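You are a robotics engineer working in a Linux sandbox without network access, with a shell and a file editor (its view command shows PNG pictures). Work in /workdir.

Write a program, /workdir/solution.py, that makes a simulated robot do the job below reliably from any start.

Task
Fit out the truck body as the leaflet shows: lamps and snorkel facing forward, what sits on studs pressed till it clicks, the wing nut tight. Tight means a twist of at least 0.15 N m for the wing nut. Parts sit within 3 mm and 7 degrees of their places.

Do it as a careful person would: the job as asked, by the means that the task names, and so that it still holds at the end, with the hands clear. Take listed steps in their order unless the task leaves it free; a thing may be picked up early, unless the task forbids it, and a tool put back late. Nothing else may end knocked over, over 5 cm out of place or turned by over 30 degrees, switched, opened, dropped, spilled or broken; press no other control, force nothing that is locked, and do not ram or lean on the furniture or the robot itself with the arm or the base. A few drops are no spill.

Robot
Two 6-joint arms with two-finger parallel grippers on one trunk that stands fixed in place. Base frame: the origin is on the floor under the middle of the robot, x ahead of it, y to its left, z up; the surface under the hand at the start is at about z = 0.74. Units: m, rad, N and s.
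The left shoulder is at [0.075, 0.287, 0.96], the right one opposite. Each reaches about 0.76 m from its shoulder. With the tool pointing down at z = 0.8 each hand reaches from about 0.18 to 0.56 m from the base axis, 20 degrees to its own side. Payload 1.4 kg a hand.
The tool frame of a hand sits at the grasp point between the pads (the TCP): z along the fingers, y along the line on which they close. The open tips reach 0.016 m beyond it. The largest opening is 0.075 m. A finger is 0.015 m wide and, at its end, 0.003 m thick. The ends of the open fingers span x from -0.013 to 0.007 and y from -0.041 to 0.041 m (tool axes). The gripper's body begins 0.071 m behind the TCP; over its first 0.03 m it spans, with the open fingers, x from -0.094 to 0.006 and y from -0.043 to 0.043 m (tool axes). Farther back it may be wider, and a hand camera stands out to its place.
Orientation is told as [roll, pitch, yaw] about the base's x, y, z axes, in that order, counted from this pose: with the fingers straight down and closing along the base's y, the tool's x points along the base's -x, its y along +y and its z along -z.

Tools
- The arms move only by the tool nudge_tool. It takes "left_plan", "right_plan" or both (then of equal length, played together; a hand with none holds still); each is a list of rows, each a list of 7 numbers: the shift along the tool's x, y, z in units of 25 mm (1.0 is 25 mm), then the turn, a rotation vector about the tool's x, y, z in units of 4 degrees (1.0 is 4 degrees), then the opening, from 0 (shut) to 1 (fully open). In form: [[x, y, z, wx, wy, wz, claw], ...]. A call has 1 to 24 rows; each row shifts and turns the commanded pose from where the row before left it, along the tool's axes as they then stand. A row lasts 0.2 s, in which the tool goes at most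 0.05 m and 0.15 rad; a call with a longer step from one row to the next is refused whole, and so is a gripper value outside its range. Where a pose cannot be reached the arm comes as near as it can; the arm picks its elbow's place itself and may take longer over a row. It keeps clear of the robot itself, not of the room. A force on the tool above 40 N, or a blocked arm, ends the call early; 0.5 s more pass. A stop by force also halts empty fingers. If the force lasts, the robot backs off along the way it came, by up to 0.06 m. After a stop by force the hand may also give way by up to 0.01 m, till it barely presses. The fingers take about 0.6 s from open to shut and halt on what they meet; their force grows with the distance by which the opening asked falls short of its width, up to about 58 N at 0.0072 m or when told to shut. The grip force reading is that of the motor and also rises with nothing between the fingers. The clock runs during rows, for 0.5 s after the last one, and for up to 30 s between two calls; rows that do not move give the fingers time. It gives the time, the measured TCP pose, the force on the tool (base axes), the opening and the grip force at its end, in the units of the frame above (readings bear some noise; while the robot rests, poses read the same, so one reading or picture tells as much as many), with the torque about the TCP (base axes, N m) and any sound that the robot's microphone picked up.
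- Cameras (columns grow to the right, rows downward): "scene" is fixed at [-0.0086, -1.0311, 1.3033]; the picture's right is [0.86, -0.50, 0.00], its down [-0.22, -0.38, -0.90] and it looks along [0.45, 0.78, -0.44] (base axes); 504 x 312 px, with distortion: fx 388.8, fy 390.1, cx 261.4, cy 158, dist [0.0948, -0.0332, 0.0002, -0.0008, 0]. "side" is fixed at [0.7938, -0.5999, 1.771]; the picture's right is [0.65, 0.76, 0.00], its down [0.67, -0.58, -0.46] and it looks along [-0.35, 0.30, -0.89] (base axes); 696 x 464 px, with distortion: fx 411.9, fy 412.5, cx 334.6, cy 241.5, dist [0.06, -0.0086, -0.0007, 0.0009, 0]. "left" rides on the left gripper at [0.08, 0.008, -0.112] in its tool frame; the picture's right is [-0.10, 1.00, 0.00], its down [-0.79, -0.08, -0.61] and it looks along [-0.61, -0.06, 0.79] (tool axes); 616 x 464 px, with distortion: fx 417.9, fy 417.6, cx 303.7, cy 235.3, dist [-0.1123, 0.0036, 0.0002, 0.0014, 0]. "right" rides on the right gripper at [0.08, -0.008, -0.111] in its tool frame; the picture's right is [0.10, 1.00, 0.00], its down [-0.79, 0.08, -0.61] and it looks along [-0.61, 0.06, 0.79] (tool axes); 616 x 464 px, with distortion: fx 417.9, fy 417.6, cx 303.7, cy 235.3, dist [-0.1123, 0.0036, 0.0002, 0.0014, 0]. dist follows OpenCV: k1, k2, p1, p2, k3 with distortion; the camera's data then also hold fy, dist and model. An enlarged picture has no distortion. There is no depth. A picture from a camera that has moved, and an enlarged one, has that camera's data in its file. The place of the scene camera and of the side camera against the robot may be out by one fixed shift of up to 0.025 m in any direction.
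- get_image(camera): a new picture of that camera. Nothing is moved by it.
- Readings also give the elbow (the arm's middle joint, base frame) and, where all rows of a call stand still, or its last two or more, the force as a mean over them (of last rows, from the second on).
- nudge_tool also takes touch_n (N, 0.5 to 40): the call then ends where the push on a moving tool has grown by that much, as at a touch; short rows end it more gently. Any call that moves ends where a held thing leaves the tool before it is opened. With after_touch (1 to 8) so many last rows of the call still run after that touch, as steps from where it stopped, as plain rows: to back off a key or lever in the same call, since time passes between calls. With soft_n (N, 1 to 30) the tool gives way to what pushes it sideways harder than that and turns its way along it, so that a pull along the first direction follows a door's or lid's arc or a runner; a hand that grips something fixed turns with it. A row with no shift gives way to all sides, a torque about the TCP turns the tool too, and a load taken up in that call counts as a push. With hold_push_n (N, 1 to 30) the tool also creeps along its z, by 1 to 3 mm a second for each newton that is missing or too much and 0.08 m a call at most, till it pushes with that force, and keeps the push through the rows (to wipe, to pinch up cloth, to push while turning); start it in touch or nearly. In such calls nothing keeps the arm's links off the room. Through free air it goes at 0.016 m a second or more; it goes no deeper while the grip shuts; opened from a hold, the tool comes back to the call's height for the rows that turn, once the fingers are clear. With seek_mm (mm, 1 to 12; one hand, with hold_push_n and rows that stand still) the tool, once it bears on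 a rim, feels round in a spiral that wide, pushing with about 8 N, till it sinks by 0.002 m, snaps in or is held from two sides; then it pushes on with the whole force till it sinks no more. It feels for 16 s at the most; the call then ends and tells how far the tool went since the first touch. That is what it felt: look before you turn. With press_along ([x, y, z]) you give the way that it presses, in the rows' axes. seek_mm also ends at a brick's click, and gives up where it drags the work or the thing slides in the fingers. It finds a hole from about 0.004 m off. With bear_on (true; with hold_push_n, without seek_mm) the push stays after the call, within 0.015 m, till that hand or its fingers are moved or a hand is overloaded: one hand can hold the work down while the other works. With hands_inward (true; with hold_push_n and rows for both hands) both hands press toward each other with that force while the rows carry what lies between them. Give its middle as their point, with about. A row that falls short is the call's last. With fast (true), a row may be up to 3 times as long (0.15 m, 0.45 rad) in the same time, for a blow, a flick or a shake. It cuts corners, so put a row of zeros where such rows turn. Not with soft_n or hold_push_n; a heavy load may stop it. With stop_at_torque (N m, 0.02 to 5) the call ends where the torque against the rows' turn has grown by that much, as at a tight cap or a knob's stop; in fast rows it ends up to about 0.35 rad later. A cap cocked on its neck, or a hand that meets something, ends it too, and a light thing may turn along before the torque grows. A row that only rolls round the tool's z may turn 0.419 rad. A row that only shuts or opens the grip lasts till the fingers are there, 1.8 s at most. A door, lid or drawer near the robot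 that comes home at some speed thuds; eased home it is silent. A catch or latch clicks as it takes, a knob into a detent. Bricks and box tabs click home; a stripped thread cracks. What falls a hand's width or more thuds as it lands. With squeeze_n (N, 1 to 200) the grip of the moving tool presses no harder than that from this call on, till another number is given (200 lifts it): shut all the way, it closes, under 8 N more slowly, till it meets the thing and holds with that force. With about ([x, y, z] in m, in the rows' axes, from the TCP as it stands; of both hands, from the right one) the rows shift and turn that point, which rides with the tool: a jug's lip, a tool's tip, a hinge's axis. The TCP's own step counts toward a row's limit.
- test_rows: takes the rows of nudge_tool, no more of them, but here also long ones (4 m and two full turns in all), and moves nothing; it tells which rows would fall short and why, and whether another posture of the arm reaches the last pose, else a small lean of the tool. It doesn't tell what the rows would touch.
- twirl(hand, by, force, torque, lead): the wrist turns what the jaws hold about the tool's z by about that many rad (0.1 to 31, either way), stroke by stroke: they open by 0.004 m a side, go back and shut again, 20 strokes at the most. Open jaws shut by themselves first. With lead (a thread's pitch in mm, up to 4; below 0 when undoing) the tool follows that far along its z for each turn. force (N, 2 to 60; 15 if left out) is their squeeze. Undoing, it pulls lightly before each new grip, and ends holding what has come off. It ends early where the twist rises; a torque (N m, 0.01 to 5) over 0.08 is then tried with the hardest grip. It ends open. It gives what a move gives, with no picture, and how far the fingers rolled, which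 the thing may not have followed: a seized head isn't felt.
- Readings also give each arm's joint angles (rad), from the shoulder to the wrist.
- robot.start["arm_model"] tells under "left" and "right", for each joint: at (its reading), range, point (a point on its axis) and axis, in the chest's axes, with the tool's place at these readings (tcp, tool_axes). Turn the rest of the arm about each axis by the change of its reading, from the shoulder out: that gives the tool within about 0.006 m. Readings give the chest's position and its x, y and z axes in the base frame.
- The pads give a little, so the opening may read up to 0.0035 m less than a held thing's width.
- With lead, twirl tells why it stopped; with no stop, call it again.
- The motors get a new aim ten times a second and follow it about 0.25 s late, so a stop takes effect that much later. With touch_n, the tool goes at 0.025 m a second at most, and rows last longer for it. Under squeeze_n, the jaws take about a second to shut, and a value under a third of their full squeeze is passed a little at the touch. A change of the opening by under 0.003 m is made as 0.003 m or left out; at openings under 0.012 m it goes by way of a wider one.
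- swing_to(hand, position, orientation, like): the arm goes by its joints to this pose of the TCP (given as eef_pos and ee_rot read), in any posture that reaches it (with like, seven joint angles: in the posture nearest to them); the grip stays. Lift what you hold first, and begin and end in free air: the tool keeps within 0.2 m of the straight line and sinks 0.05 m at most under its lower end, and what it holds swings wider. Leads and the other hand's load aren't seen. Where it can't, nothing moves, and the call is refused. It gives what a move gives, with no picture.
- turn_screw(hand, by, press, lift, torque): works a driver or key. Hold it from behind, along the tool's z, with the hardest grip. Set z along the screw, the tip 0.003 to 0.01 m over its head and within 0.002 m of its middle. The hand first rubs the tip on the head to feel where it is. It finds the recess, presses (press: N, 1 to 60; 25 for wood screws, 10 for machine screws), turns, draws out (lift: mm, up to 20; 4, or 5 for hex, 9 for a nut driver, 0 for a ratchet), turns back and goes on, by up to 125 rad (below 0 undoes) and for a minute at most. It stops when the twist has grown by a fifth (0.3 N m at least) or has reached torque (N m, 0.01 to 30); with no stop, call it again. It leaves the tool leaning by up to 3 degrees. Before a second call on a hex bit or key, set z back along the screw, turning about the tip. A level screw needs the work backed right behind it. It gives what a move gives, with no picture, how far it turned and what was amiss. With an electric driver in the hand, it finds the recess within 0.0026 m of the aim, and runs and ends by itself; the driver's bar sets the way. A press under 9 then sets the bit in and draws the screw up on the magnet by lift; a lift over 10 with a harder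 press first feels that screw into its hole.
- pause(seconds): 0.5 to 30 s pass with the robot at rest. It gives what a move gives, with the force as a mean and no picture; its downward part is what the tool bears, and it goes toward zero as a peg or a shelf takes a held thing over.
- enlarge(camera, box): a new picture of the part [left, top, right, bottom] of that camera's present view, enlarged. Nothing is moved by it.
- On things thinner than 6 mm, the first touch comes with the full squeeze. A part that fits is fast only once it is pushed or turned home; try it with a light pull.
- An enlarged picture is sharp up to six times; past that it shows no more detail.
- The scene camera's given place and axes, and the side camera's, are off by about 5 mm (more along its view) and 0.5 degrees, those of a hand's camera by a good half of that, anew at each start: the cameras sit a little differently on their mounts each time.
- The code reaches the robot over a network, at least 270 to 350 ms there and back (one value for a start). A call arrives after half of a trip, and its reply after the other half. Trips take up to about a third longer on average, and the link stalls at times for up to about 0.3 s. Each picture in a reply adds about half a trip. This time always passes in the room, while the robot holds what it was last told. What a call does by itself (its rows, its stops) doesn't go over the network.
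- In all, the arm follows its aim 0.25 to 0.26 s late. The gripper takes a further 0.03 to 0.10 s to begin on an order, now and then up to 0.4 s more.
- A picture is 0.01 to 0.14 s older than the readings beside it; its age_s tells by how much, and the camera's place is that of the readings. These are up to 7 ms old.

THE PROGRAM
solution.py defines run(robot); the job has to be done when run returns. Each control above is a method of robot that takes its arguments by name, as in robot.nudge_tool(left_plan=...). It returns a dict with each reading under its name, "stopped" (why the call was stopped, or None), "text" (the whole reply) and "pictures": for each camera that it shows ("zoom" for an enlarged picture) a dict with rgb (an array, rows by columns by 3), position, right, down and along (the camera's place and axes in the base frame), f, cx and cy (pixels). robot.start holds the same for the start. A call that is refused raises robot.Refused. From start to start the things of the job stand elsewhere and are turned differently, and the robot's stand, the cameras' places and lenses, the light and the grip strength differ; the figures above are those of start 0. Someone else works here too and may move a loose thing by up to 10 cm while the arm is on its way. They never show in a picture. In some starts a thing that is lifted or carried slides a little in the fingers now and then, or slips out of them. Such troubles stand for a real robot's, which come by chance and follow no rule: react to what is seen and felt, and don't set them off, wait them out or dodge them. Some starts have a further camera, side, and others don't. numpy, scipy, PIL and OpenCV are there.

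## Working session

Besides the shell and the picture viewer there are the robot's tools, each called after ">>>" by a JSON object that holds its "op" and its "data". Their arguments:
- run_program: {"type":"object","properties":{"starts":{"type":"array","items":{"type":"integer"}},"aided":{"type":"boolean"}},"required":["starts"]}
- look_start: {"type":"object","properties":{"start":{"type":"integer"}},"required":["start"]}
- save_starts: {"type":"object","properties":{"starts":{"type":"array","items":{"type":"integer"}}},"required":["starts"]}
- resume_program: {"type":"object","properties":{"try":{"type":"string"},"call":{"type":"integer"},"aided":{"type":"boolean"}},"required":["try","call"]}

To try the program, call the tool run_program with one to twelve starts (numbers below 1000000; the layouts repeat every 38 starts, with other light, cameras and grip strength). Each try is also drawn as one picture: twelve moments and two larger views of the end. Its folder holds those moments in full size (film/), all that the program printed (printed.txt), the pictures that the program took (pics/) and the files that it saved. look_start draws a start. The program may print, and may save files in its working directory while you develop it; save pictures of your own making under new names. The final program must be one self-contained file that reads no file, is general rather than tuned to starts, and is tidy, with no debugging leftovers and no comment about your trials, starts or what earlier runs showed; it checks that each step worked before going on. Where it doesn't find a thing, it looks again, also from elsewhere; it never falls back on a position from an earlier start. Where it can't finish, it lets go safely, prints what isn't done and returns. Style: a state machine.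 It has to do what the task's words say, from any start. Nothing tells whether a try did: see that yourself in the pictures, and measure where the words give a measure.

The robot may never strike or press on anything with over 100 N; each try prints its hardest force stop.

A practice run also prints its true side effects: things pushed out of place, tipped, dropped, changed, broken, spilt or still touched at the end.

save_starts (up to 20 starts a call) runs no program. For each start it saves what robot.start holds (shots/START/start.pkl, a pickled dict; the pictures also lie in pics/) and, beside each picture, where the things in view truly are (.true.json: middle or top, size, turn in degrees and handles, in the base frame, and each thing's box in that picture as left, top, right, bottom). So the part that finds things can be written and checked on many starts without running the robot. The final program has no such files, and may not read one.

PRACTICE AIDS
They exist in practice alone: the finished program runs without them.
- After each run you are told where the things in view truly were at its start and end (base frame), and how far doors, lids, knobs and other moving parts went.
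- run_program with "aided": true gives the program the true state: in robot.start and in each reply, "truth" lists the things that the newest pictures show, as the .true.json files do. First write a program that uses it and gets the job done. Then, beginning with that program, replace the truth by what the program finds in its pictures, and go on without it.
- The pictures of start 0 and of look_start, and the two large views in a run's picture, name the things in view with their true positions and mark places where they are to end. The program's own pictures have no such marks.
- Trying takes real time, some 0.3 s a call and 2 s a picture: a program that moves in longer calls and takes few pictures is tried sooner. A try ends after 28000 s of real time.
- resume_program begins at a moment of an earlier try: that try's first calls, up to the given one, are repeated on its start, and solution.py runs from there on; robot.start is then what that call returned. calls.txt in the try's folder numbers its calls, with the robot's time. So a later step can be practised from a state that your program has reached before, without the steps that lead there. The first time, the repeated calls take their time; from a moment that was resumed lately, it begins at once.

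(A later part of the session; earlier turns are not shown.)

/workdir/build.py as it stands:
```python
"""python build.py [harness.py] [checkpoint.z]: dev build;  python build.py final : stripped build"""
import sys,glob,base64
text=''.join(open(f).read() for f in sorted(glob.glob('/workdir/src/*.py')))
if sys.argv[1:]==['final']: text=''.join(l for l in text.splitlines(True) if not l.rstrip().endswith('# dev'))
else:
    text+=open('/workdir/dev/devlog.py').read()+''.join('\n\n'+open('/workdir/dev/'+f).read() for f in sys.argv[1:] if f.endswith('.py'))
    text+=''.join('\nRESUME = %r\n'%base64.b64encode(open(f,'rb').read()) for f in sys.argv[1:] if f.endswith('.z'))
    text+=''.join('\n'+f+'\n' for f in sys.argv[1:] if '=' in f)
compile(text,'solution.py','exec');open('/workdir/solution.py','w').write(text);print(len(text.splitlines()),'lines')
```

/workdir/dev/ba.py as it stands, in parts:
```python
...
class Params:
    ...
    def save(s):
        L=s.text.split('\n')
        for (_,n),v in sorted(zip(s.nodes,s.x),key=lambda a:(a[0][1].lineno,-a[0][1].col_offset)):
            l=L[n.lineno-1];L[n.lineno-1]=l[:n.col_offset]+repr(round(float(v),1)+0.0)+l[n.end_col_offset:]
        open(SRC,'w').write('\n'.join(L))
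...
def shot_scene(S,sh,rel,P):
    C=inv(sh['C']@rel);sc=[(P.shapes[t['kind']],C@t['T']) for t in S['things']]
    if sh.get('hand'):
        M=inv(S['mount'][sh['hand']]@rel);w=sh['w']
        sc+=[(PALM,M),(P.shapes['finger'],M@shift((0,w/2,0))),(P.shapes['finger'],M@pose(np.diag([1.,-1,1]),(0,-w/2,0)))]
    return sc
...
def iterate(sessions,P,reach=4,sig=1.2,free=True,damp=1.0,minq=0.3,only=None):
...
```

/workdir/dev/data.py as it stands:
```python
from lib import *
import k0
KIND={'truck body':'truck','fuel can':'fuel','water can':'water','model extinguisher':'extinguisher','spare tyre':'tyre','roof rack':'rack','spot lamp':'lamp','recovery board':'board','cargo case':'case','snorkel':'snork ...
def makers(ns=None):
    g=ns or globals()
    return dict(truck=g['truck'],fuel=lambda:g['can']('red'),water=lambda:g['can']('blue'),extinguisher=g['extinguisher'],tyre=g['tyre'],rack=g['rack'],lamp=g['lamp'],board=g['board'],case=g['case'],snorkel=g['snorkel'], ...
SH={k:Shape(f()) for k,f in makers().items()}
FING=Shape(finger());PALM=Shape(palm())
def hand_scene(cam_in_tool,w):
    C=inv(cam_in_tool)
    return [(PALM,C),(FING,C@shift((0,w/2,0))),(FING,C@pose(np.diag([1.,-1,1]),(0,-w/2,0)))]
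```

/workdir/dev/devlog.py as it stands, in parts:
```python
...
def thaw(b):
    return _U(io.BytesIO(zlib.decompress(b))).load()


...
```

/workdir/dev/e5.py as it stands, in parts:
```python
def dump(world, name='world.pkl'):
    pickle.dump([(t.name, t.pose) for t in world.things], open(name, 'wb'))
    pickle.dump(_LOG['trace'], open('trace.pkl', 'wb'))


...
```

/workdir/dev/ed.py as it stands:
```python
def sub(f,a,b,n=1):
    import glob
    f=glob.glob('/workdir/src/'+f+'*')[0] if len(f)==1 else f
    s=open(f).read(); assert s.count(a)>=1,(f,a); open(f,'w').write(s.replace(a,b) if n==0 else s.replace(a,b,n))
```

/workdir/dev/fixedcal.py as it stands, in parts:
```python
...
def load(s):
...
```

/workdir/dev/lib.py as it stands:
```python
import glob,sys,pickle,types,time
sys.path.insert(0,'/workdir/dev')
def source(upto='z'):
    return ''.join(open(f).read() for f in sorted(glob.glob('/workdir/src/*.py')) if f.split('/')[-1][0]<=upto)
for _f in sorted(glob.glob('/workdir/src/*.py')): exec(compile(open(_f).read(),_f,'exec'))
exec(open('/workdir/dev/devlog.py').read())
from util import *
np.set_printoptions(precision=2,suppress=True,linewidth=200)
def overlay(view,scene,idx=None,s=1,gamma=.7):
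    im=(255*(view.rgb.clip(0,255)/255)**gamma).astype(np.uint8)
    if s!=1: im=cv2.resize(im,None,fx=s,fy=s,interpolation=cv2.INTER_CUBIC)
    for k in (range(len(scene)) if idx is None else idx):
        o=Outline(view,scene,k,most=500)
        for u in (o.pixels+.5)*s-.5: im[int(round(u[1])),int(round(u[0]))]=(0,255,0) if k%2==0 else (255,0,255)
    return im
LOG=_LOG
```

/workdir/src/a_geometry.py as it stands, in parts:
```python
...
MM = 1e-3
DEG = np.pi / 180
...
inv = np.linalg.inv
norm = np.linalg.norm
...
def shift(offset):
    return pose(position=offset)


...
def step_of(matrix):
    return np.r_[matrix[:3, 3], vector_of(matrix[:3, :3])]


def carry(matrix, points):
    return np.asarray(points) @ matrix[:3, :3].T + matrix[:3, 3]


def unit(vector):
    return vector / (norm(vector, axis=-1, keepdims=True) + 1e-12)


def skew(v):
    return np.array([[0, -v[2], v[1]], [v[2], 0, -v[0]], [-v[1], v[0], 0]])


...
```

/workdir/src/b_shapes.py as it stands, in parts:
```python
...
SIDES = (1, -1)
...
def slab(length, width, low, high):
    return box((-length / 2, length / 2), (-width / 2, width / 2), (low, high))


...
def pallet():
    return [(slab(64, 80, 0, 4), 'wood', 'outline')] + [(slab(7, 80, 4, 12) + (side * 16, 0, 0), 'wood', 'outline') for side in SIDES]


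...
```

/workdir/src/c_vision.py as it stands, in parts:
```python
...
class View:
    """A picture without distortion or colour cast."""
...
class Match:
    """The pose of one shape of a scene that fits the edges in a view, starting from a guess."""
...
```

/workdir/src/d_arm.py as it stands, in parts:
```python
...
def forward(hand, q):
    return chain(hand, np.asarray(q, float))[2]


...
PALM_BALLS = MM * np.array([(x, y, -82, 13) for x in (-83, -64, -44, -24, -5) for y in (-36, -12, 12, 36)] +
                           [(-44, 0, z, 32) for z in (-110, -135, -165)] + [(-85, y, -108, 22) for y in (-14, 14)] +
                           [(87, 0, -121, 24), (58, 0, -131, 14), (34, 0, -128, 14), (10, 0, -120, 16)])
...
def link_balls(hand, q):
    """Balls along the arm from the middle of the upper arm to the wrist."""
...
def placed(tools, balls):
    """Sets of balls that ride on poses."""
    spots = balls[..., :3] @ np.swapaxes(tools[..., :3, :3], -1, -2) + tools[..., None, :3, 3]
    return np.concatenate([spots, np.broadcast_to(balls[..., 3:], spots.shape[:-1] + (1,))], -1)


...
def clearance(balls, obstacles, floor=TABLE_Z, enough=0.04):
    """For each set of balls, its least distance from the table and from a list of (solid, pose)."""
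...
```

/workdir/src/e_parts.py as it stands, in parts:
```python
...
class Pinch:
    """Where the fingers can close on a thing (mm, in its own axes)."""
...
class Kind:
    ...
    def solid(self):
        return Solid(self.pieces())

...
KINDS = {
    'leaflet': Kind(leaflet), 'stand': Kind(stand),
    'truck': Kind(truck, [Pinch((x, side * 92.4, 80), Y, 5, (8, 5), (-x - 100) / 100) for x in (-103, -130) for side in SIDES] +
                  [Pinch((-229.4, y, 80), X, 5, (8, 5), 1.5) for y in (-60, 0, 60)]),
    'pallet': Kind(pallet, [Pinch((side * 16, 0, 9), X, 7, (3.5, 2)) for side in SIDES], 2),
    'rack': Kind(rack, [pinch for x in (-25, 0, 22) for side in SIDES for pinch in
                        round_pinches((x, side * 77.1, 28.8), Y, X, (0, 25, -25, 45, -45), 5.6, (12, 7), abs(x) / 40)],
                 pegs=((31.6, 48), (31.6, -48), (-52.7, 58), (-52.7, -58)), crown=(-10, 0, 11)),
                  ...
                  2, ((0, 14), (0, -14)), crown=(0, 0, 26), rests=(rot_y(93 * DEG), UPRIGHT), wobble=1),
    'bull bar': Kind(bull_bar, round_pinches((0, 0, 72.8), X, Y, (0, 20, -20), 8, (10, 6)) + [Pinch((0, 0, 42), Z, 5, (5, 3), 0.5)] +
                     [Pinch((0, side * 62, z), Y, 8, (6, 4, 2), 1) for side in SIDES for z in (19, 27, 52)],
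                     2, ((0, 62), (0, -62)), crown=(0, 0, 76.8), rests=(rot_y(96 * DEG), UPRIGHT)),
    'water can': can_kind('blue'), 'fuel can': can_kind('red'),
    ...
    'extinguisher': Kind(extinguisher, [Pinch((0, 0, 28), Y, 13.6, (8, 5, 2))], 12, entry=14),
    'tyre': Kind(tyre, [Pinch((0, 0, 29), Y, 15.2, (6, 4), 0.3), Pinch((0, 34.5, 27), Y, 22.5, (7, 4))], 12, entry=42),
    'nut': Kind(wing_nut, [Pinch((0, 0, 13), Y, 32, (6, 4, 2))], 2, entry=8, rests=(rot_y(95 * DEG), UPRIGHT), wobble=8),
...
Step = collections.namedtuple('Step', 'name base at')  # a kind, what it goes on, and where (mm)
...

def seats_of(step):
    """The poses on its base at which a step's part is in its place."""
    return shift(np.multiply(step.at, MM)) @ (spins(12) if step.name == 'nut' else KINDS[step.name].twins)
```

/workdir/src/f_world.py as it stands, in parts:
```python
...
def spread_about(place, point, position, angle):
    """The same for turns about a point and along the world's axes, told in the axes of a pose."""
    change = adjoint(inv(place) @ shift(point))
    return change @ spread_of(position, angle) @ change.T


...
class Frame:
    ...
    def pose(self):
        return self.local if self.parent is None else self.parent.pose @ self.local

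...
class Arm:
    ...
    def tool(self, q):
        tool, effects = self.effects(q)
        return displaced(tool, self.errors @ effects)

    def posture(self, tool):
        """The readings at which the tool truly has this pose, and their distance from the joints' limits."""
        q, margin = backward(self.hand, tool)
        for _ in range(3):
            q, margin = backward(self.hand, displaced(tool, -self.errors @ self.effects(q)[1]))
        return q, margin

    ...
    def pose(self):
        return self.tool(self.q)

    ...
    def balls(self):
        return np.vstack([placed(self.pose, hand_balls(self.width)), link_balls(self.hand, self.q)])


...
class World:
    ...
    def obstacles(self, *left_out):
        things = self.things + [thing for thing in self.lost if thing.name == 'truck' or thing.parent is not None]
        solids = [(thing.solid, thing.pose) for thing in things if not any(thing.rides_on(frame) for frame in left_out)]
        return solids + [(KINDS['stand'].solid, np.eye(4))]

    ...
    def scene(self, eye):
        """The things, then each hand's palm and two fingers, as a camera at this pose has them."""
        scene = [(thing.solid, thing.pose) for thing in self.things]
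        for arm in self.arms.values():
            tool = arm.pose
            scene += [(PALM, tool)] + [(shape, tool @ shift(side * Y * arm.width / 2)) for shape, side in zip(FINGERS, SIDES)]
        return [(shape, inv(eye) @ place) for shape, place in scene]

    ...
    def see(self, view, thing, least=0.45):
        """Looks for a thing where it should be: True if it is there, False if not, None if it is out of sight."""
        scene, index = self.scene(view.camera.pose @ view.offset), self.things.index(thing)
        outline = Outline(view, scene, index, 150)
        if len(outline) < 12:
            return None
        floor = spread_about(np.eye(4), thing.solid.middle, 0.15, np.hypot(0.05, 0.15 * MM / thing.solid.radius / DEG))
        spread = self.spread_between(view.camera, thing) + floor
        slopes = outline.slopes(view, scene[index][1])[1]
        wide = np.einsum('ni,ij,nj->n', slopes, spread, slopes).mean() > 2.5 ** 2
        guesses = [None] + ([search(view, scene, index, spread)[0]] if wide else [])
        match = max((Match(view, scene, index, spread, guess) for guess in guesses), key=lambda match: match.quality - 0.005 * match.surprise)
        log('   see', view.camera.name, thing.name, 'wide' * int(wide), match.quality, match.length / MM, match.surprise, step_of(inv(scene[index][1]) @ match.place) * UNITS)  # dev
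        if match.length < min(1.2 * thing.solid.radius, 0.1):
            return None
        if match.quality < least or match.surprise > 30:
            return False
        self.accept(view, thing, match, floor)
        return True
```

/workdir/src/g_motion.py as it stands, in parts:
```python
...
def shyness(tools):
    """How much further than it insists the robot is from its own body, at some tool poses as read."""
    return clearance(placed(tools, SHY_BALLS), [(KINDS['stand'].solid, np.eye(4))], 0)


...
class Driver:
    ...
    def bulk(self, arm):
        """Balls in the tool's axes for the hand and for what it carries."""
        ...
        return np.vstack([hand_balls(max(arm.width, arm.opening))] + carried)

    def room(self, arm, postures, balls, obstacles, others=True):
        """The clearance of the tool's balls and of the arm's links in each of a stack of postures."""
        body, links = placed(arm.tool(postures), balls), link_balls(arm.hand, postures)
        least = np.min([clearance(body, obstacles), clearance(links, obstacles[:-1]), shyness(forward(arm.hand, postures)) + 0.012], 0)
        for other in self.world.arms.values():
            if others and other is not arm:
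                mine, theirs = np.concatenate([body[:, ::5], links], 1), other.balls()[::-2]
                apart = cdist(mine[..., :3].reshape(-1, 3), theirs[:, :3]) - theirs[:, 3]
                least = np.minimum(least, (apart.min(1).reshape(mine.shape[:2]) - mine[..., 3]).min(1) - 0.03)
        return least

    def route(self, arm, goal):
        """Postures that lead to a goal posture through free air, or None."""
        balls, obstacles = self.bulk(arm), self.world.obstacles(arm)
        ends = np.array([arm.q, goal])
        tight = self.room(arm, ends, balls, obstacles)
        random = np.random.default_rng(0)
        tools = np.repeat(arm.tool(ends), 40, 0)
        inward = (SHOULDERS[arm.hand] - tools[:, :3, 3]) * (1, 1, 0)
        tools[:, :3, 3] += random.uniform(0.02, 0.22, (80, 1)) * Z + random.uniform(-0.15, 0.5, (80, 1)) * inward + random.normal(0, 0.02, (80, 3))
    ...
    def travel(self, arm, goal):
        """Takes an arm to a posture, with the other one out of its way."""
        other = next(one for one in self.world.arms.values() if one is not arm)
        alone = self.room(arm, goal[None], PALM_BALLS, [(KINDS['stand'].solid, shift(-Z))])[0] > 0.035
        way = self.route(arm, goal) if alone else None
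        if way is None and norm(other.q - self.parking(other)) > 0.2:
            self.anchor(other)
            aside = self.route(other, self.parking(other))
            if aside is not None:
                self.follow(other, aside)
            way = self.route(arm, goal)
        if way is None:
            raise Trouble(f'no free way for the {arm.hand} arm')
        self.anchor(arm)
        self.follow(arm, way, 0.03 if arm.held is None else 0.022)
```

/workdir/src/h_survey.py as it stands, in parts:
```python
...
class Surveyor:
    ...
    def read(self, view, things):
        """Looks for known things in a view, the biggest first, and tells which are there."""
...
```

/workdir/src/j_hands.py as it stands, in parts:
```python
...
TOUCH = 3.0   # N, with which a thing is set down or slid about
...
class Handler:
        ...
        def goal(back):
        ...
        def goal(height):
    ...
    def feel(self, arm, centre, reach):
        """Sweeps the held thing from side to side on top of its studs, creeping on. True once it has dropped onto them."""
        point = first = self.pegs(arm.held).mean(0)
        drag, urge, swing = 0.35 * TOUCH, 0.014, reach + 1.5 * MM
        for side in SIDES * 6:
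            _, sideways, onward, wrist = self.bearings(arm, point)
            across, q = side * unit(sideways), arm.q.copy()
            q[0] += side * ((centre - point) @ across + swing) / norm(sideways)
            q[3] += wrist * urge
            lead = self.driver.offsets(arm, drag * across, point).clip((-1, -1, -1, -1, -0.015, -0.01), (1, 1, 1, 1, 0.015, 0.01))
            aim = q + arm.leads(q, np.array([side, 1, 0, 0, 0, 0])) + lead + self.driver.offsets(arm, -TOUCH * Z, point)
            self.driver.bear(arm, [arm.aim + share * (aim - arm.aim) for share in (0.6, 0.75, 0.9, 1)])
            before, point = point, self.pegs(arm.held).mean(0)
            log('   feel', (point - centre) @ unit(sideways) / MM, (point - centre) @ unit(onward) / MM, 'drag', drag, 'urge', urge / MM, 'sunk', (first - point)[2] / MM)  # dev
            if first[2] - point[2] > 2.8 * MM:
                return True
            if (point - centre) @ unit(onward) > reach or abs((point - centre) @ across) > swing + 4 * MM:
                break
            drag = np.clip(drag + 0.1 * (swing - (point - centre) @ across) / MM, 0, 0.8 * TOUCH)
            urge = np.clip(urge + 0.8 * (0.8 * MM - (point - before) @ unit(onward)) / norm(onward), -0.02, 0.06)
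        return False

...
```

View /workdir/tmp/a.png

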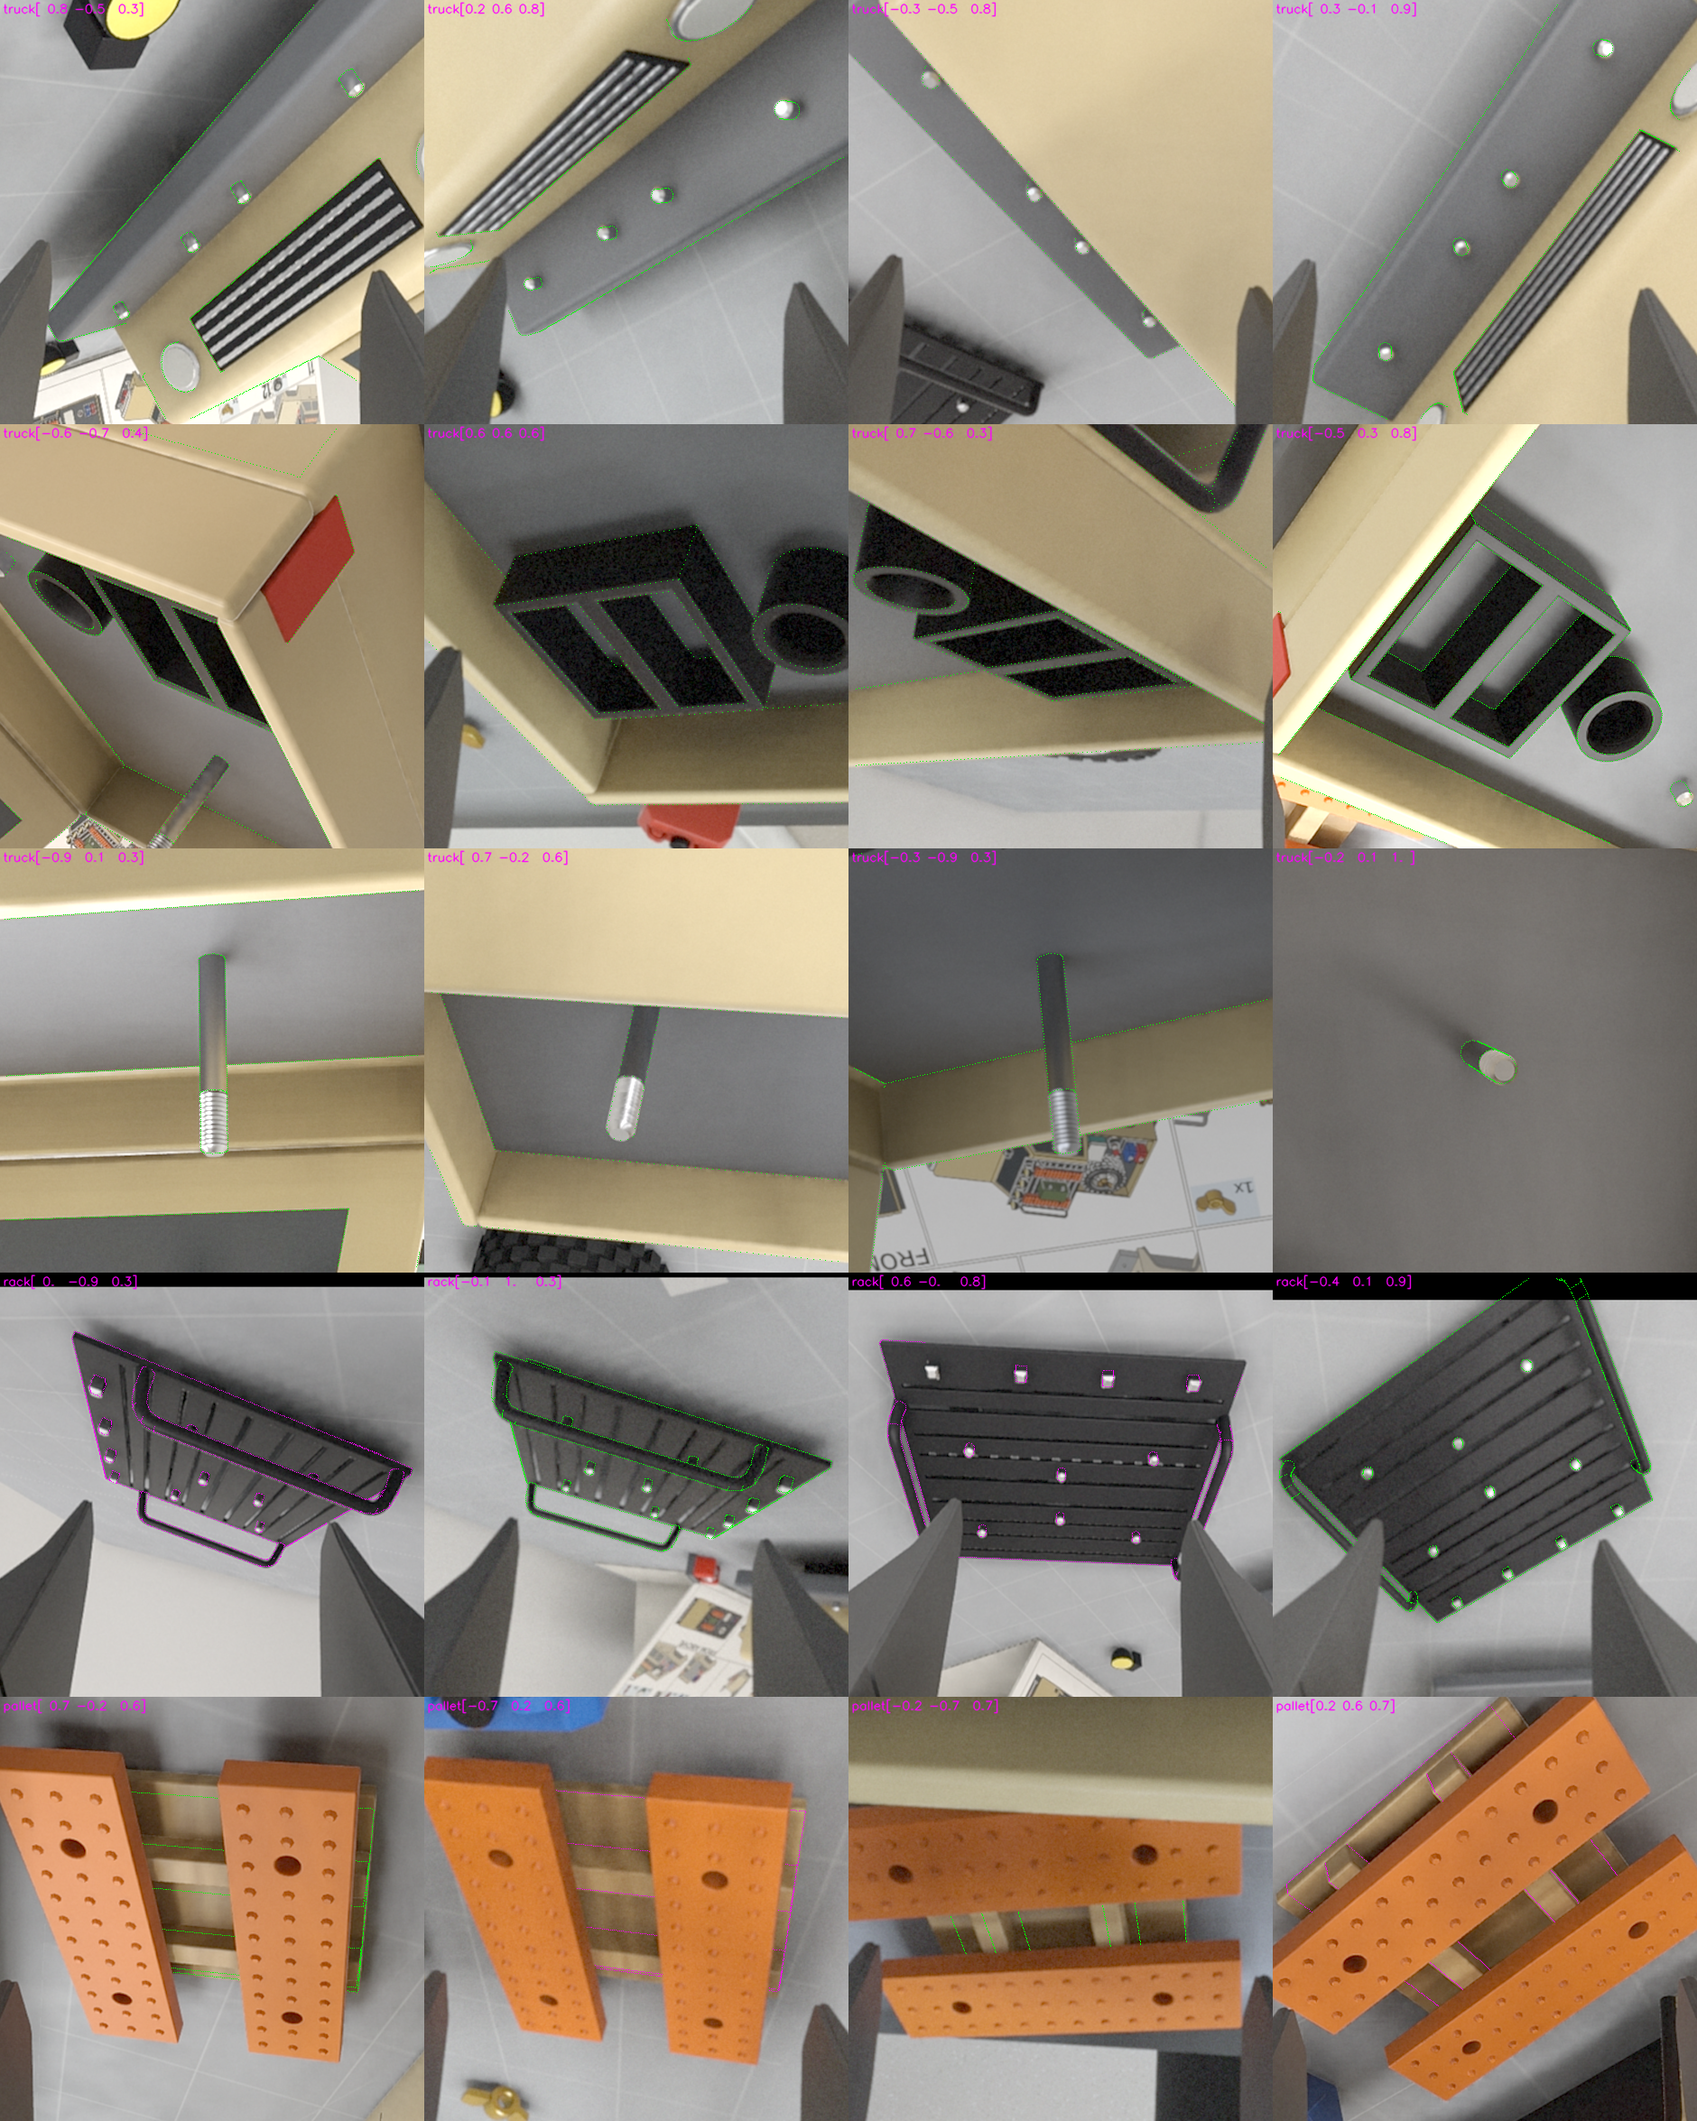

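```bash
cd /workdir; export OMP_NUM_THREADS=1; python - <<'E'
exec(open('dev/ed.py').read())
s=open('src/e_parts.py').read();a=s.index("JOB = [");b=s.index("def seats_of")
open('src/e_parts.py','w').write(s[:a]+'''JOB = [Step('rack', 'truck', (-7.9, 0, 148.1)),
       *[Step('lamp', 'rack', (59.4, y, 11.3)) for y in (57, 19, -19, -57)],
       *[Step('board', 'rack', (-10.5, y, 11.3)) for y in (47, -47)],
       Step('case', 'rack', (-10.4, 0, 11.3)), Step('snorkel', 'truck', (96.4, -79.9, 85.8)),
       Step('winch', 'truck', (226.9, 0, 34.5)), Step('bull bar', 'truck', (226.9, 0, 34.5)),
       Step('water can', 'truck', (-186.3, -52, 62.3)), Step('fuel can', 'truck', (-208.3, -52, 62.3)),
       Step('cooler', 'truck', (-112.7, -50, 62.3)), Step('extinguisher', 'truck', (-157.4, -51.9, 62.3)),
       Step('tyre', 'truck', (-156.6, 38.1, 62.3)), Step('nut', 'truck', (-156.6, 38.1, 95.3))]


'''+s[b:])
sub('e','((0, 0, 72.8), X, Y','((0, 0, 72.1), X, Y');sub('e','Pinch((0, 0, 42), Z, 5,','Pinch((0, 0, 40.5), Z, 5,');sub('e','(0, 0, 76.8)','(0, 0, 76.1)')
sub('e','(x, side * 77.1, 28.8)','(x, side * 76.8, 29.3)');sub('e','Pinch((0, 0, 29), Y, 15.2,','Pinch((0, 0, 28), Y, 16,');sub('e','(0, 34.5, 27), Y, 22.5','(0, 35, 26), Y, 23')
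sub('b',"return [(slab(64, 80, 0, 4), 'wood', 'outline')] + [(slab(7, 80, 4, 12) + (side * 16, 0, 0), 'wood', 'outline') for side in SIDES]",
"""width, deck = 84.0, 4.0
    return [(slab(70.0, width, 0, deck), 'wood', 'outline')] + [(slab(8.0, width, deck, 11.5) + (side * 15.0, 0, 0), 'wood', 'all') for side in SIDES]""")
E
cat > dev/t18.py <<'E'
from ba import *
SS=pickle.load(open('/workdir/C.pkl','rb'));P=Params()
sub=[{**S,'shots':[sh for sh in S['shots'] if S['things'][sh['target']]['kind'] in('pallet','board')]} for S in SS]
for r,s in ((14,6),(12,5),(10,4),(7,3),(5,2),(4,1.5),(3,1)): iterate(sub,P,r,s,damp=2.0,minq=.1,only=['pallet'])
print([(round(a,1),round(b,2),round(c,2)) for (f,n),a,b,c in zip(P.nodes,P.x0.tolist(),P.x.tolist(),P.sd.tolist()) if f=='pallet'])
P.save();pickle.dump(SS,open('/workdir/C.pkl','wb'))
E
cat > dev/t19.py <<'E'
from ba import *
SS=pickle.load(open('/workdir/C.pkl','rb'));P=Params();R={}
for S in SS:
    for sh in S['shots']:
        k=sh['target'];kind=S['things'][k]['kind']
        if S['things'][k].get('skip'): continue
        v=View(sh['pics'][1][0],View(sh['pics'][0][0]).gain);sc=shot_scene(S,sh,sh['pics'][1][1],P)
        m=Match(v,sc,k,spread_about(np.eye(4),sh['local'],5,2))
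        if m.quality<.4: continue
        a,b=carry(sc[k][1],sh['local']),carry(m.place,sh['local']);d=(b-a)@unit(a)
        sp=inv(m.information+inv(spread_about(np.eye(4),sh['local'],5,2)));J=unit(a)@sc[k][1][:3,:3]@np.c_[np.eye(3),-skew(sh['local'])]
        R.setdefault(kind,[]).append((d/MM,norm(b-a-d*unit(a))/MM,norm(step_of(inv(sc[k][1])@m.place)[3:])/DEG,np.sqrt(J@sp@J)/MM))
for k,r in R.items():
    r=np.array(r);print(f'{k:13s} n {len(r):2d} depth mean {r[:,0].mean():5.2f} sd {r[:,0].std():.2f} (claimed {np.median(r[:,3]):.2f}) lateral {np.sqrt((r[:,1]**2).mean()):.2f} angle {np.sqrt((r[:,2]**2).mean()):.2f}')
E
cd dev; python t18.py | tail -2 | cut -c1-400; python t19.py
```

```text
grid:0.86/0.00 truck:0.73/0.20 winch:0.52/1.16 snorkel:0.83/0.58 board:0.76/0.13 case:0.73/0.22 lamp:0.74/0.36 pallet:0.57/0.23 finger:0.72/0.30 cooler:0.85/0.25 nut:0.66/0.48 extinguisher:0.77/0.38 tyre:0.69/0.68 water:0.74/0.19 bull_bar:0.73/1.22 fuel:0.77/0.17 dmax 0.29
[(84.0, 83.74, 0.03), (4.0, 3.58, 0.04), (70.0, 71.47, 0.03), (8.0, 7.6, 0.03), (11.5, 11.45, 0.03), (15.0, 15.99, 0.01)]
snorkel       n 13 depth mean -0.74 sd 2.02 (claimed 0.85) lateral 1.19 angle 2.56
rack          n 15 depth mean -0.02 sd 0.30 (claimed 0.12) lateral 0.27 angle 0.27
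lamp          n 21 depth mean -0.94 sd 2.12 (claimed 1.20) lateral 1.03 angle 2.04
truck         n 87 depth mean -0.26 sd 1.07 (claimed 0.16) lateral 0.61 angle 0.42
case          n 11 depth mean -1.09 sd 0.76 (claimed 0.36) lateral 0.58 angle 0.66
pallet        n 12 depth mean  0.11 sd 1.01 (claimed 0.92) lateral 0.32 angle 0.67
board         n 15 depth mean  0.17 sd 0.52 (claimed 0.50) lateral 0.09 angle 0.43
fuel          n  9 depth mean -0.29 sd 0.85 (claimed 0.86) lateral 0.94 angle 2.25
water         n 15 depth mean -0.55 sd 0.89 (claimed 0.85) lateral 0.90 angle 1.84
cooler        n 14 depth mean  0.06 sd 0.87 (claimed 0.69) lateral 0.46 angle 0.51
nut           n  8 depth mean -1.01 sd 0.66 (claimed 1.36) lateral 0.54 angle 3.63
tyre          n  3 depth mean  1.97 sd 4.14 (claimed 0.35) lateral 1.20 angle 3.14
extinguisher  n 10 depth mean -2.96 sd 1.65 (claimed 2.25) lateral 0.81 angle 1.20
bull_bar      n  7 depth mean -2.63 sd 1.59 (claimed 0.38) lateral 0.92 angle 2.71
winch         n  5 depth mean -0.98 sd 0.66 (claimed 0.57) lateral 0.51 angle 0.82
```

```bash
cd /workdir/dev; export OMP_NUM_THREADS=1; python - <<'E' | cut -c1-300
from ba import *
SS=pickle.load(open('/workdir/C.pkl','rb'));P=Params()
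for r,s in ((12,5),(7,3),(5,2),(4,1.5),(3,1),(3,1)): iterate(SS,P,r,s,free=False,minq=.2)
pickle.dump(SS,open('/workdir/C.pkl','wb'))
E
python t19.py
```

```text
grid:0.85/0.00 truck:0.84/0.74 lamp:0.82/0.92 rack:0.87/0.99 winch:0.68/1.55 snorkel:0.86/1.09 finger:0.88/0.59 case:0.81/0.63 cooler:0.86/0.61 board:0.83/0.60 nut:0.85/0.81 pallet:0.75/0.81 extinguisher:0.80/0.77 tyre:0.82/1.55 fuel:0.82/0.66 water:0.82/0.58 bull_bar:0.79/1.48 dmax 0.00
grid:0.85/0.00 truck:0.82/0.39 lamp:0.80/0.51 rack:0.84/0.57 winch:0.63/0.83 snorkel:0.84/0.69 finger:0.86/0.44 case:0.79/0.36 cooler:0.85/0.33 board:0.80/0.34 nut:0.83/0.53 pallet:0.69/0.47 extinguisher:0.78/0.42 tyre:0.78/0.99 fuel:0.80/0.37 water:0.81/0.30 bull_bar:0.73/0.85 dmax 0.00
grid:0.85/0.00 truck:0.79/0.31 lamp:0.77/0.39 rack:0.81/0.45 winch:0.57/0.70 snorkel:0.82/0.55 finger:0.83/0.41 case:0.77/0.29 cooler:0.83/0.29 board:0.79/0.26 nut:0.80/0.48 pallet:0.65/0.38 extinguisher:0.76/0.37 tyre:0.73/0.80 fuel:0.78/0.30 water:0.79/0.25 bull_bar:0.66/0.71 dmax 0.00
grid:0.85/0.00 truck:0.77/0.28 lamp:0.76/0.34 rack:0.78/0.42 winch:0.53/0.66 snorkel:0.81/0.41 finger:0.80/0.40 case:0.76/0.27 cooler:0.81/0.27 board:0.77/0.22 nut:0.77/0.45 pallet:0.62/0.34 extinguisher:0.74/0.32 fuel:0.77/0.28 water:0.78/0.23 tyre:0.69/0.66 bull_bar:0.59/0.64 dmax 0.00
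grid:0.85/0.00 truck:0.74/0.26 lamp:0.72/0.30 rack:0.73/0.38 winch:0.46/0.55 snorkel:0.78/0.33 finger:0.70/0.36 case:0.74/0.26 cooler:0.79/0.25 board:0.75/0.19 nut:0.72/0.40 pallet:0.58/0.27 extinguisher:0.71/0.31 tyre:0.63/0.55 fuel:0.74/0.25 water:0.75/0.22 bull_bar:0.48/0.55 dmax 0.00
grid:0.85/0.00 truck:0.74/0.25 lamp:0.72/0.30 rack:0.73/0.36 winch:0.46/0.54 snorkel:0.79/0.29 finger:0.71/0.36 case:0.74/0.24 cooler:0.78/0.25 board:0.75/0.18 nut:0.72/0.38 pallet:0.58/0.26 extinguisher:0.70/0.31 tyre:0.64/0.53 fuel:0.74/0.25 water:0.75/0.21 bull_bar:0.48/0.55 dmax 0.00
snorkel       n 13 depth mean -0.69 sd 1.29 (claimed 0.75) lateral 0.14 angle 0.85
rack          n 15 depth mean -0.00 sd 0.33 (claimed 0.12) lateral 0.21 angle 0.24
lamp          n 21 depth mean -1.27 sd 0.72 (claimed 1.19) lateral 0.18 angle 1.17
truck         n 87 depth mean  0.07 sd 0.83 (claimed 0.16) lateral 0.21 angle 0.40
case          n 11 depth mean -0.92 sd 0.99 (claimed 0.36) lateral 0.33 angle 0.86
pallet        n 12 depth mean  0.02 sd 1.03 (claimed 0.92) lateral 0.32 angle 0.64
board         n 15 depth mean  0.06 sd 0.48 (claimed 0.50) lateral 0.08 angle 0.45
fuel          n  9 depth mean  0.64 sd 1.04 (claimed 0.86) lateral 0.34 angle 1.24
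water         n 15 depth mean  0.17 sd 0.89 (claimed 0.84) lateral 0.21 angle 1.14
cooler        n 14 depth mean  0.27 sd 0.93 (claimed 0.69) lateral 0.14 angle 0.52
nut           n  8 depth mean -0.99 sd 0.41 (claimed 1.36) lateral 0.18 angle 0.80
tyre          n 10 depth mean -1.52 sd 1.22 (claimed 0.22) lateral 0.80 angle 1.60
extinguisher  n 12 depth mean -2.33 sd 1.41 (claimed 2.25) lateral 0.68 angle 1.36
bull_bar      n  8 depth mean -0.61 sd 1.66 (claimed 0.41) lateral 1.15 angle 2.84
winch         n  5 depth mean -0.58 sd 0.75 (claimed 0.57) lateral 0.29 angle 0.82
```

```bash
cd /workdir; export OMP_NUM_THREADS=1; python - <<'E'
exec(open('dev/ed.py').read())
sub('f','''        floor = spread_about(np.eye(4), thing.solid.middle, 0.15, np.hypot(0.05, 0.15 * MM / thing.solid.radius / DEG))
''','''        middle = outline.points.mean(0)
        flaw = 0.25 * MM / norm(outline.points.std(0))  # by this share the part of it that is in view may differ from its model
        sight = np.r_[middle - inv(scene[index][1])[:3, 3], 0, 0, 0]
        floor = spread_about(np.eye(4), middle, 0.15, np.hypot(0.05, flaw / DEG)) + flaw ** 2 * np.outer(sight, sight)
''')
E
python - <<'E'
import sys;sys.path.insert(0,'dev')
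from lib import *
job,n=thaw(open('runs/041_start19/j0341_3.z','rb').read())
w=job.world;d=job.driver;m=job.move;arm=m.arm
for back in (0,.017,.025,.04):
    T=m.thing.pose@m.grasp.tool@shift(-back*Z);q,mg=arm.posture(T)
    b=d.bulk(arm);ob=w.obstacles(arm)
    print(back,q,mg,clearance(placed(T,b),ob)*1e3,clearance(link_balls(arm.hand,q),ob[:-1])*1e3,shyness(forward(arm.hand,q))*1e3,d.room(arm,q[None],b,ob)*1e3, d.room(arm,q[None],PALM_BALLS,[(KINDS['stand'].solid, shift(-Z))]))
print(d.room(arm,arm.q[None],b,ob),w.arms['left'].q)
E
```

```text
0 [-0.08  0.46  2.61  0.28  1.09  1.03] 0.44095794208843664 3.4928874508809438 33.85002831628302 1.0001817312085617 [3.49] [0.01]
0.017 [-0.12  0.4   2.59  0.38  1.1   0.99] 0.4636426107605738 10.501954377115286 40.0 1.1424389969651172 [10.5] [0.01]
0.025 [-0.14  0.37  2.58  0.43  1.11  0.97] 0.4760947675149403 14.237883958905158 40.0 1.3001259436639656 [13.3] [0.01]
0.04 [-0.17  0.32  2.55  0.52  1.12  0.94] 0.5023424981326818 21.661944178583518 40.0 1.7732572179656318 [13.77] [0.01]
[0.02] [ 0.9  -0.2   1.6   1.2   1.57  0.  ]
```

```bash
cd /workdir; export OMP_NUM_THREADS=1; python - <<'E'
exec(open('dev/ed.py').read())
s=open('src/g_motion.py').read();a=s.index("    def room(");b=s.index("    def route(")
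open('src/g_motion.py','w').write(s[:a]+'''    def other(self, arm):
        return next(one for one in self.world.arms.values() if one is not arm)

    def elbow_room(self, arm, postures, balls):
        """The clearance from the other arm in each of a stack of postures."""
        mine = np.concatenate([placed(arm.tool(postures), balls[::5]), link_balls(arm.hand, postures)], 1)
        theirs = self.other(arm).balls()[::-2]
        apart = cdist(mine[..., :3].reshape(-1, 3), theirs[:, :3]) - theirs[:, 3]
        return (apart.min(1).reshape(mine.shape[:2]) - mine[..., 3]).min(1) - 0.03

    def room(self, arm, postures, balls, obstacles, others=True):
        """The clearance of the tool's balls and of the arm's links in each of a stack of postures."""
        least = np.min([clearance(placed(arm.tool(postures), balls), obstacles), clearance(link_balls(arm.hand, postures), obstacles[:-1]),
                        shyness(forward(arm.hand, postures)) + 0.012], 0)
        return np.minimum(least, self.elbow_room(arm, postures, balls)) if others else least

'''+s[b:])
sub('g','''        other = next(one for one in self.world.arms.values() if one is not arm)
        alone = self.room(arm, goal[None], PALM_BALLS, [(KINDS['stand'].solid, shift(-Z))])[0] > 0.035
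        way = self.route(arm, goal) if alone else None
''','''        other = self.other(arm)
        way = self.route(arm, goal) if self.elbow_room(arm, goal[None], self.bulk(arm))[0] > 0.035 else None
''')
sub('j','''True once it has dropped onto them."""''','''True once it has dropped onto them or is held by them."""''')
sub('j','''        drag, urge, swing = 0.35 * TOUCH, 0.014, reach + 1.5 * MM
''','''        drag, urge, swing, caught = 0.35 * TOUCH, 0.014, reach + 1.5 * MM, 0
''')
sub('j','''            if first[2] - point[2] > 2.8 * MM:
                return True
''','''            caught = (caught + 1) * (drag > 0.65 * TOUCH and (point - before) @ across < 5 * MM)
            if first[2] - point[2] > 2.8 * MM or caught == 3:
                return True
''')
E
python build.py FAILS=4
```

```text
2662 lines
```

>>> {"op": "run_program", "data": {"starts": [2,19,36], "aided": true}}

```text
start 2: the program ran to its end; ended at 640 s after 273 calls; force stops 0; side effects: sand board is still touched; picture: runs/043_start2/film.png
truly, at the start (base frame, m): truck body middle [0.411, -0.044, 0.818], turned -89.0 degrees; fuel can middle [0.55, 0.079, 0.763], turned -67.0 degrees; water can middle [0.576, 0.246, 0.763], turned 121.0 degrees; model extinguisher middle [0.23, 0.434, 0.763], turned -117.0 degrees; spare tyre middle [0.509, 0.364, 0.757], turned 22.0 degrees; roof rack middle [0.55, -0.423, 0.756], turned -121.0 degrees; spot lamp middle [0.39, -0.375, 0.747], turned -137.0 degrees; spot lamp middle [0.253, -0.127, 0.747], turned 36.0 degrees; spot lamp middle [0.367, -0.329, 0.747], turned 18.0 degrees; spot lamp middle [0.602, -0.217, 0.747], turned 121.0 degrees; recovery board middle [0.21, 0.04, 0.756], turned -72.0 degrees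; recovery board middle [0.258, 0.056, 0.756], turned -72.0 degrees; cargo case middle [0.245, -0.198, 0.754], turned -2.0 degrees; snorkel middle [0.25, -0.491, 0.748], turned 116.0 degrees; winch middle [0.295, -0.367, 0.751], turned 128.0 degrees; bull bar middle [0.408, -0.527, 0.778], turned 9.0 degrees
truly, at the end (base frame, m): truck body middle [0.411, -0.044, 0.818], turned -89.0 degrees; fuel can middle [0.55, 0.079, 0.763], turned -67.0 degrees; water can middle [0.576, 0.246, 0.763], turned 121.0 degrees; spare tyre middle [0.509, 0.364, 0.757], turned 22.0 degrees; roof rack middle [0.411, -0.037, 0.906], turned -89.0 degrees; spot lamp middle [0.431, -0.096, 0.916], turned -88.0 degrees; spot lamp middle [0.393, -0.097, 0.916], turned -89.0 degrees; spot lamp middle [0.469, -0.095, 0.916], turned -89.0 degrees; spot lamp middle [0.602, -0.217, 0.747], turned 121.0 degrees; recovery board middle [0.21, 0.04, 0.756], turned -72.0 degrees; recovery board middle [0.255, 0.057, 0.773], turned -72.0 degrees; cargo case middle [0.245, -0.198, 0.754], turned -2.0 degrees; snorkel middle [0.25, -0.491, 0.748], turned 116.0 degrees; winch middle [0.295, -0.367, 0.751], turned 128.0 degrees; bull bar middle [0.408, -0.527, 0.778], turned 9.0 degrees; cool box middle [0.317, 0.255, 0.758], turned 62.0 degrees
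t 640.1 cpu 194 pics 117 fitted 4 failures 11

start 19: the program ran to its end; ended at 553 s after 214 calls; force stops 0; side effects: none; picture: runs/043_start19/film.png
truly, at the start (base frame, m): truck body middle [0.415, -0.045, 0.818], turned -91.0 degrees; fuel can middle [0.226, 0.231, 0.763], turned 135.0 degrees; water can middle [0.38, 0.421, 0.763], turned -165.0 degrees; model extinguisher middle [0.278, -0.101, 0.763], turned 120.0 degrees; spare tyre middle [0.538, 0.336, 0.757], turned -104.0 degrees; roof rack middle [0.47, -0.429, 0.756], turned 125.0 degrees; spot lamp middle [0.216, -0.197, 0.747], turned -153.0 degrees; spot lamp middle [0.219, -0.094, 0.747], turned -69.0 degrees; spot lamp middle [0.242, -0.297, 0.747], turned 118.0 degrees; spot lamp middle [0.264, -0.209, 0.747], turned -89.0 degrees; recovery board middle [0.209, 0.122, 0.756], turned -81.0 degrees; recovery board middle [0.258, 0.129, 0.756], turned -81.0 degrees; cargo case middle [0.241, -0.016, 0.754], turned 119.0 degrees; snorkel middle [0.254, -0.429, 0.748], turned 150.0 degrees; winch middle [0.585, -0.227, 0.751], turned 150.0 degrees; bull bar middle [0.275, -0.552, 0.748], turned -102.0 degrees
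truly, at the end (base frame, m): truck body middle [0.415, -0.045, 0.818], turned -91.0 degrees; fuel can middle [0.226, 0.231, 0.763], turned 135.0 degrees; water can middle [0.38, 0.421, 0.763], turned -165.0 degrees; model extinguisher middle [0.278, -0.101, 0.763], turned 120.0 degrees; spare tyre middle [0.538, 0.336, 0.757], turned -104.0 degrees; roof rack middle [0.415, -0.037, 0.906], turned -91.0 degrees; spot lamp middle [0.216, -0.197, 0.747], turned -153.0 degrees; spot lamp middle [0.219, -0.094, 0.747], turned -69.0 degrees; spot lamp middle [0.471, -0.098, 0.916], turned -91.0 degrees; spot lamp middle [0.433, -0.097, 0.916], turned -92.0 degrees; recovery board middle [0.209, 0.122, 0.756], turned -81.0 degrees; recovery board middle [0.258, 0.129, 0.756], turned -81.0 degrees; cargo case middle [0.241, -0.016, 0.754], turned 119.0 degrees; snorkel middle [0.256, -0.425, 0.748], turned 152.0 degrees; winch middle [0.585, -0.227, 0.751], turned 150.0 degrees; bull bar middle [0.275, -0.552, 0.748], turned -102.0 degrees
t 552.8 cpu 193 pics 94 fitted 3 failures 4

start 36: the program ran to its end; ended at 639 s after 200 calls; force stops 0; side effects: none; picture: runs/043_start36/film.png
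truly, at the start (base frame, m): truck body middle [0.424, -0.082, 0.818], turned -91.0 degrees; fuel can middle [0.307, 0.294, 0.763], turned 17.0 degrees; water can middle [0.181, 0.251, 0.763], turned -26.0 degrees; model extinguisher middle [0.443, 0.194, 0.763], turned 36.0 degrees; spare tyre middle [0.499, 0.289, 0.757], turned -152.0 degrees; roof rack middle [0.515, -0.501, 0.756], turned 23.0 degrees; spot lamp middle [0.233, -0.325, 0.747], turned 180.0 degrees; spot lamp middle [0.568, -0.034, 0.747], turned -42.0 degrees; spot lamp middle [0.311, -0.456, 0.747], turned -179.0 degrees; spot lamp middle [0.215, -0.08, 0.747], turned 26.0 degrees; recovery board middle [0.227, 0.023, 0.756], turned -58.0 degrees; recovery board middle [0.27, 0.05, 0.756], turned -58.0 degrees; cargo case middle [0.272, -0.218, 0.754], turned 164.0 degrees; snorkel middle [0.3, -0.397, 0.748], turned 117.0 degrees; winch middle [0.308, -0.559, 0.751], turned -119.0 degrees; bull bar middle [0.203, -0.445, 0.748], turned 5.0 degrees
truly, at the end (base frame, m): truck body middle [0.424, -0.082, 0.818], turned -91.0 degrees; fuel can middle [0.307, 0.294, 0.763], turned 17.0 degrees; water can middle [0.181, 0.251, 0.763], turned -26.0 degrees; spare tyre middle [0.499, 0.289, 0.757], turned -152.0 degrees; roof rack middle [0.424, -0.075, 0.907], turned -91.0 degrees; spot lamp middle [0.233, -0.325, 0.747], turned 180.0 degrees; spot lamp middle [0.568, -0.034, 0.747], turned -42.0 degrees; spot lamp middle [0.311, -0.456, 0.747], turned -179.0 degrees; spot lamp middle [0.215, -0.08, 0.747], turned 26.0 degrees; recovery board middle [0.227, 0.023, 0.756], turned -58.0 degrees; recovery board middle [0.27, 0.05, 0.756], turned -58.0 degrees; cargo case middle [0.272,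 -0.218, 0.754], turned 164.0 degrees; snorkel middle [0.3, -0.397, 0.748], turned 117.0 degrees; winch middle [0.308, -0.559, 0.751], turned -119.0 degrees; bull bar middle [0.203, -0.445, 0.748], turned 5.0 degrees; cool box middle [0.486, 0.398, 0.758], turned -77.0 degrees
t 639.0 cpu 349 pics 133 fitted 0 failures 8
```

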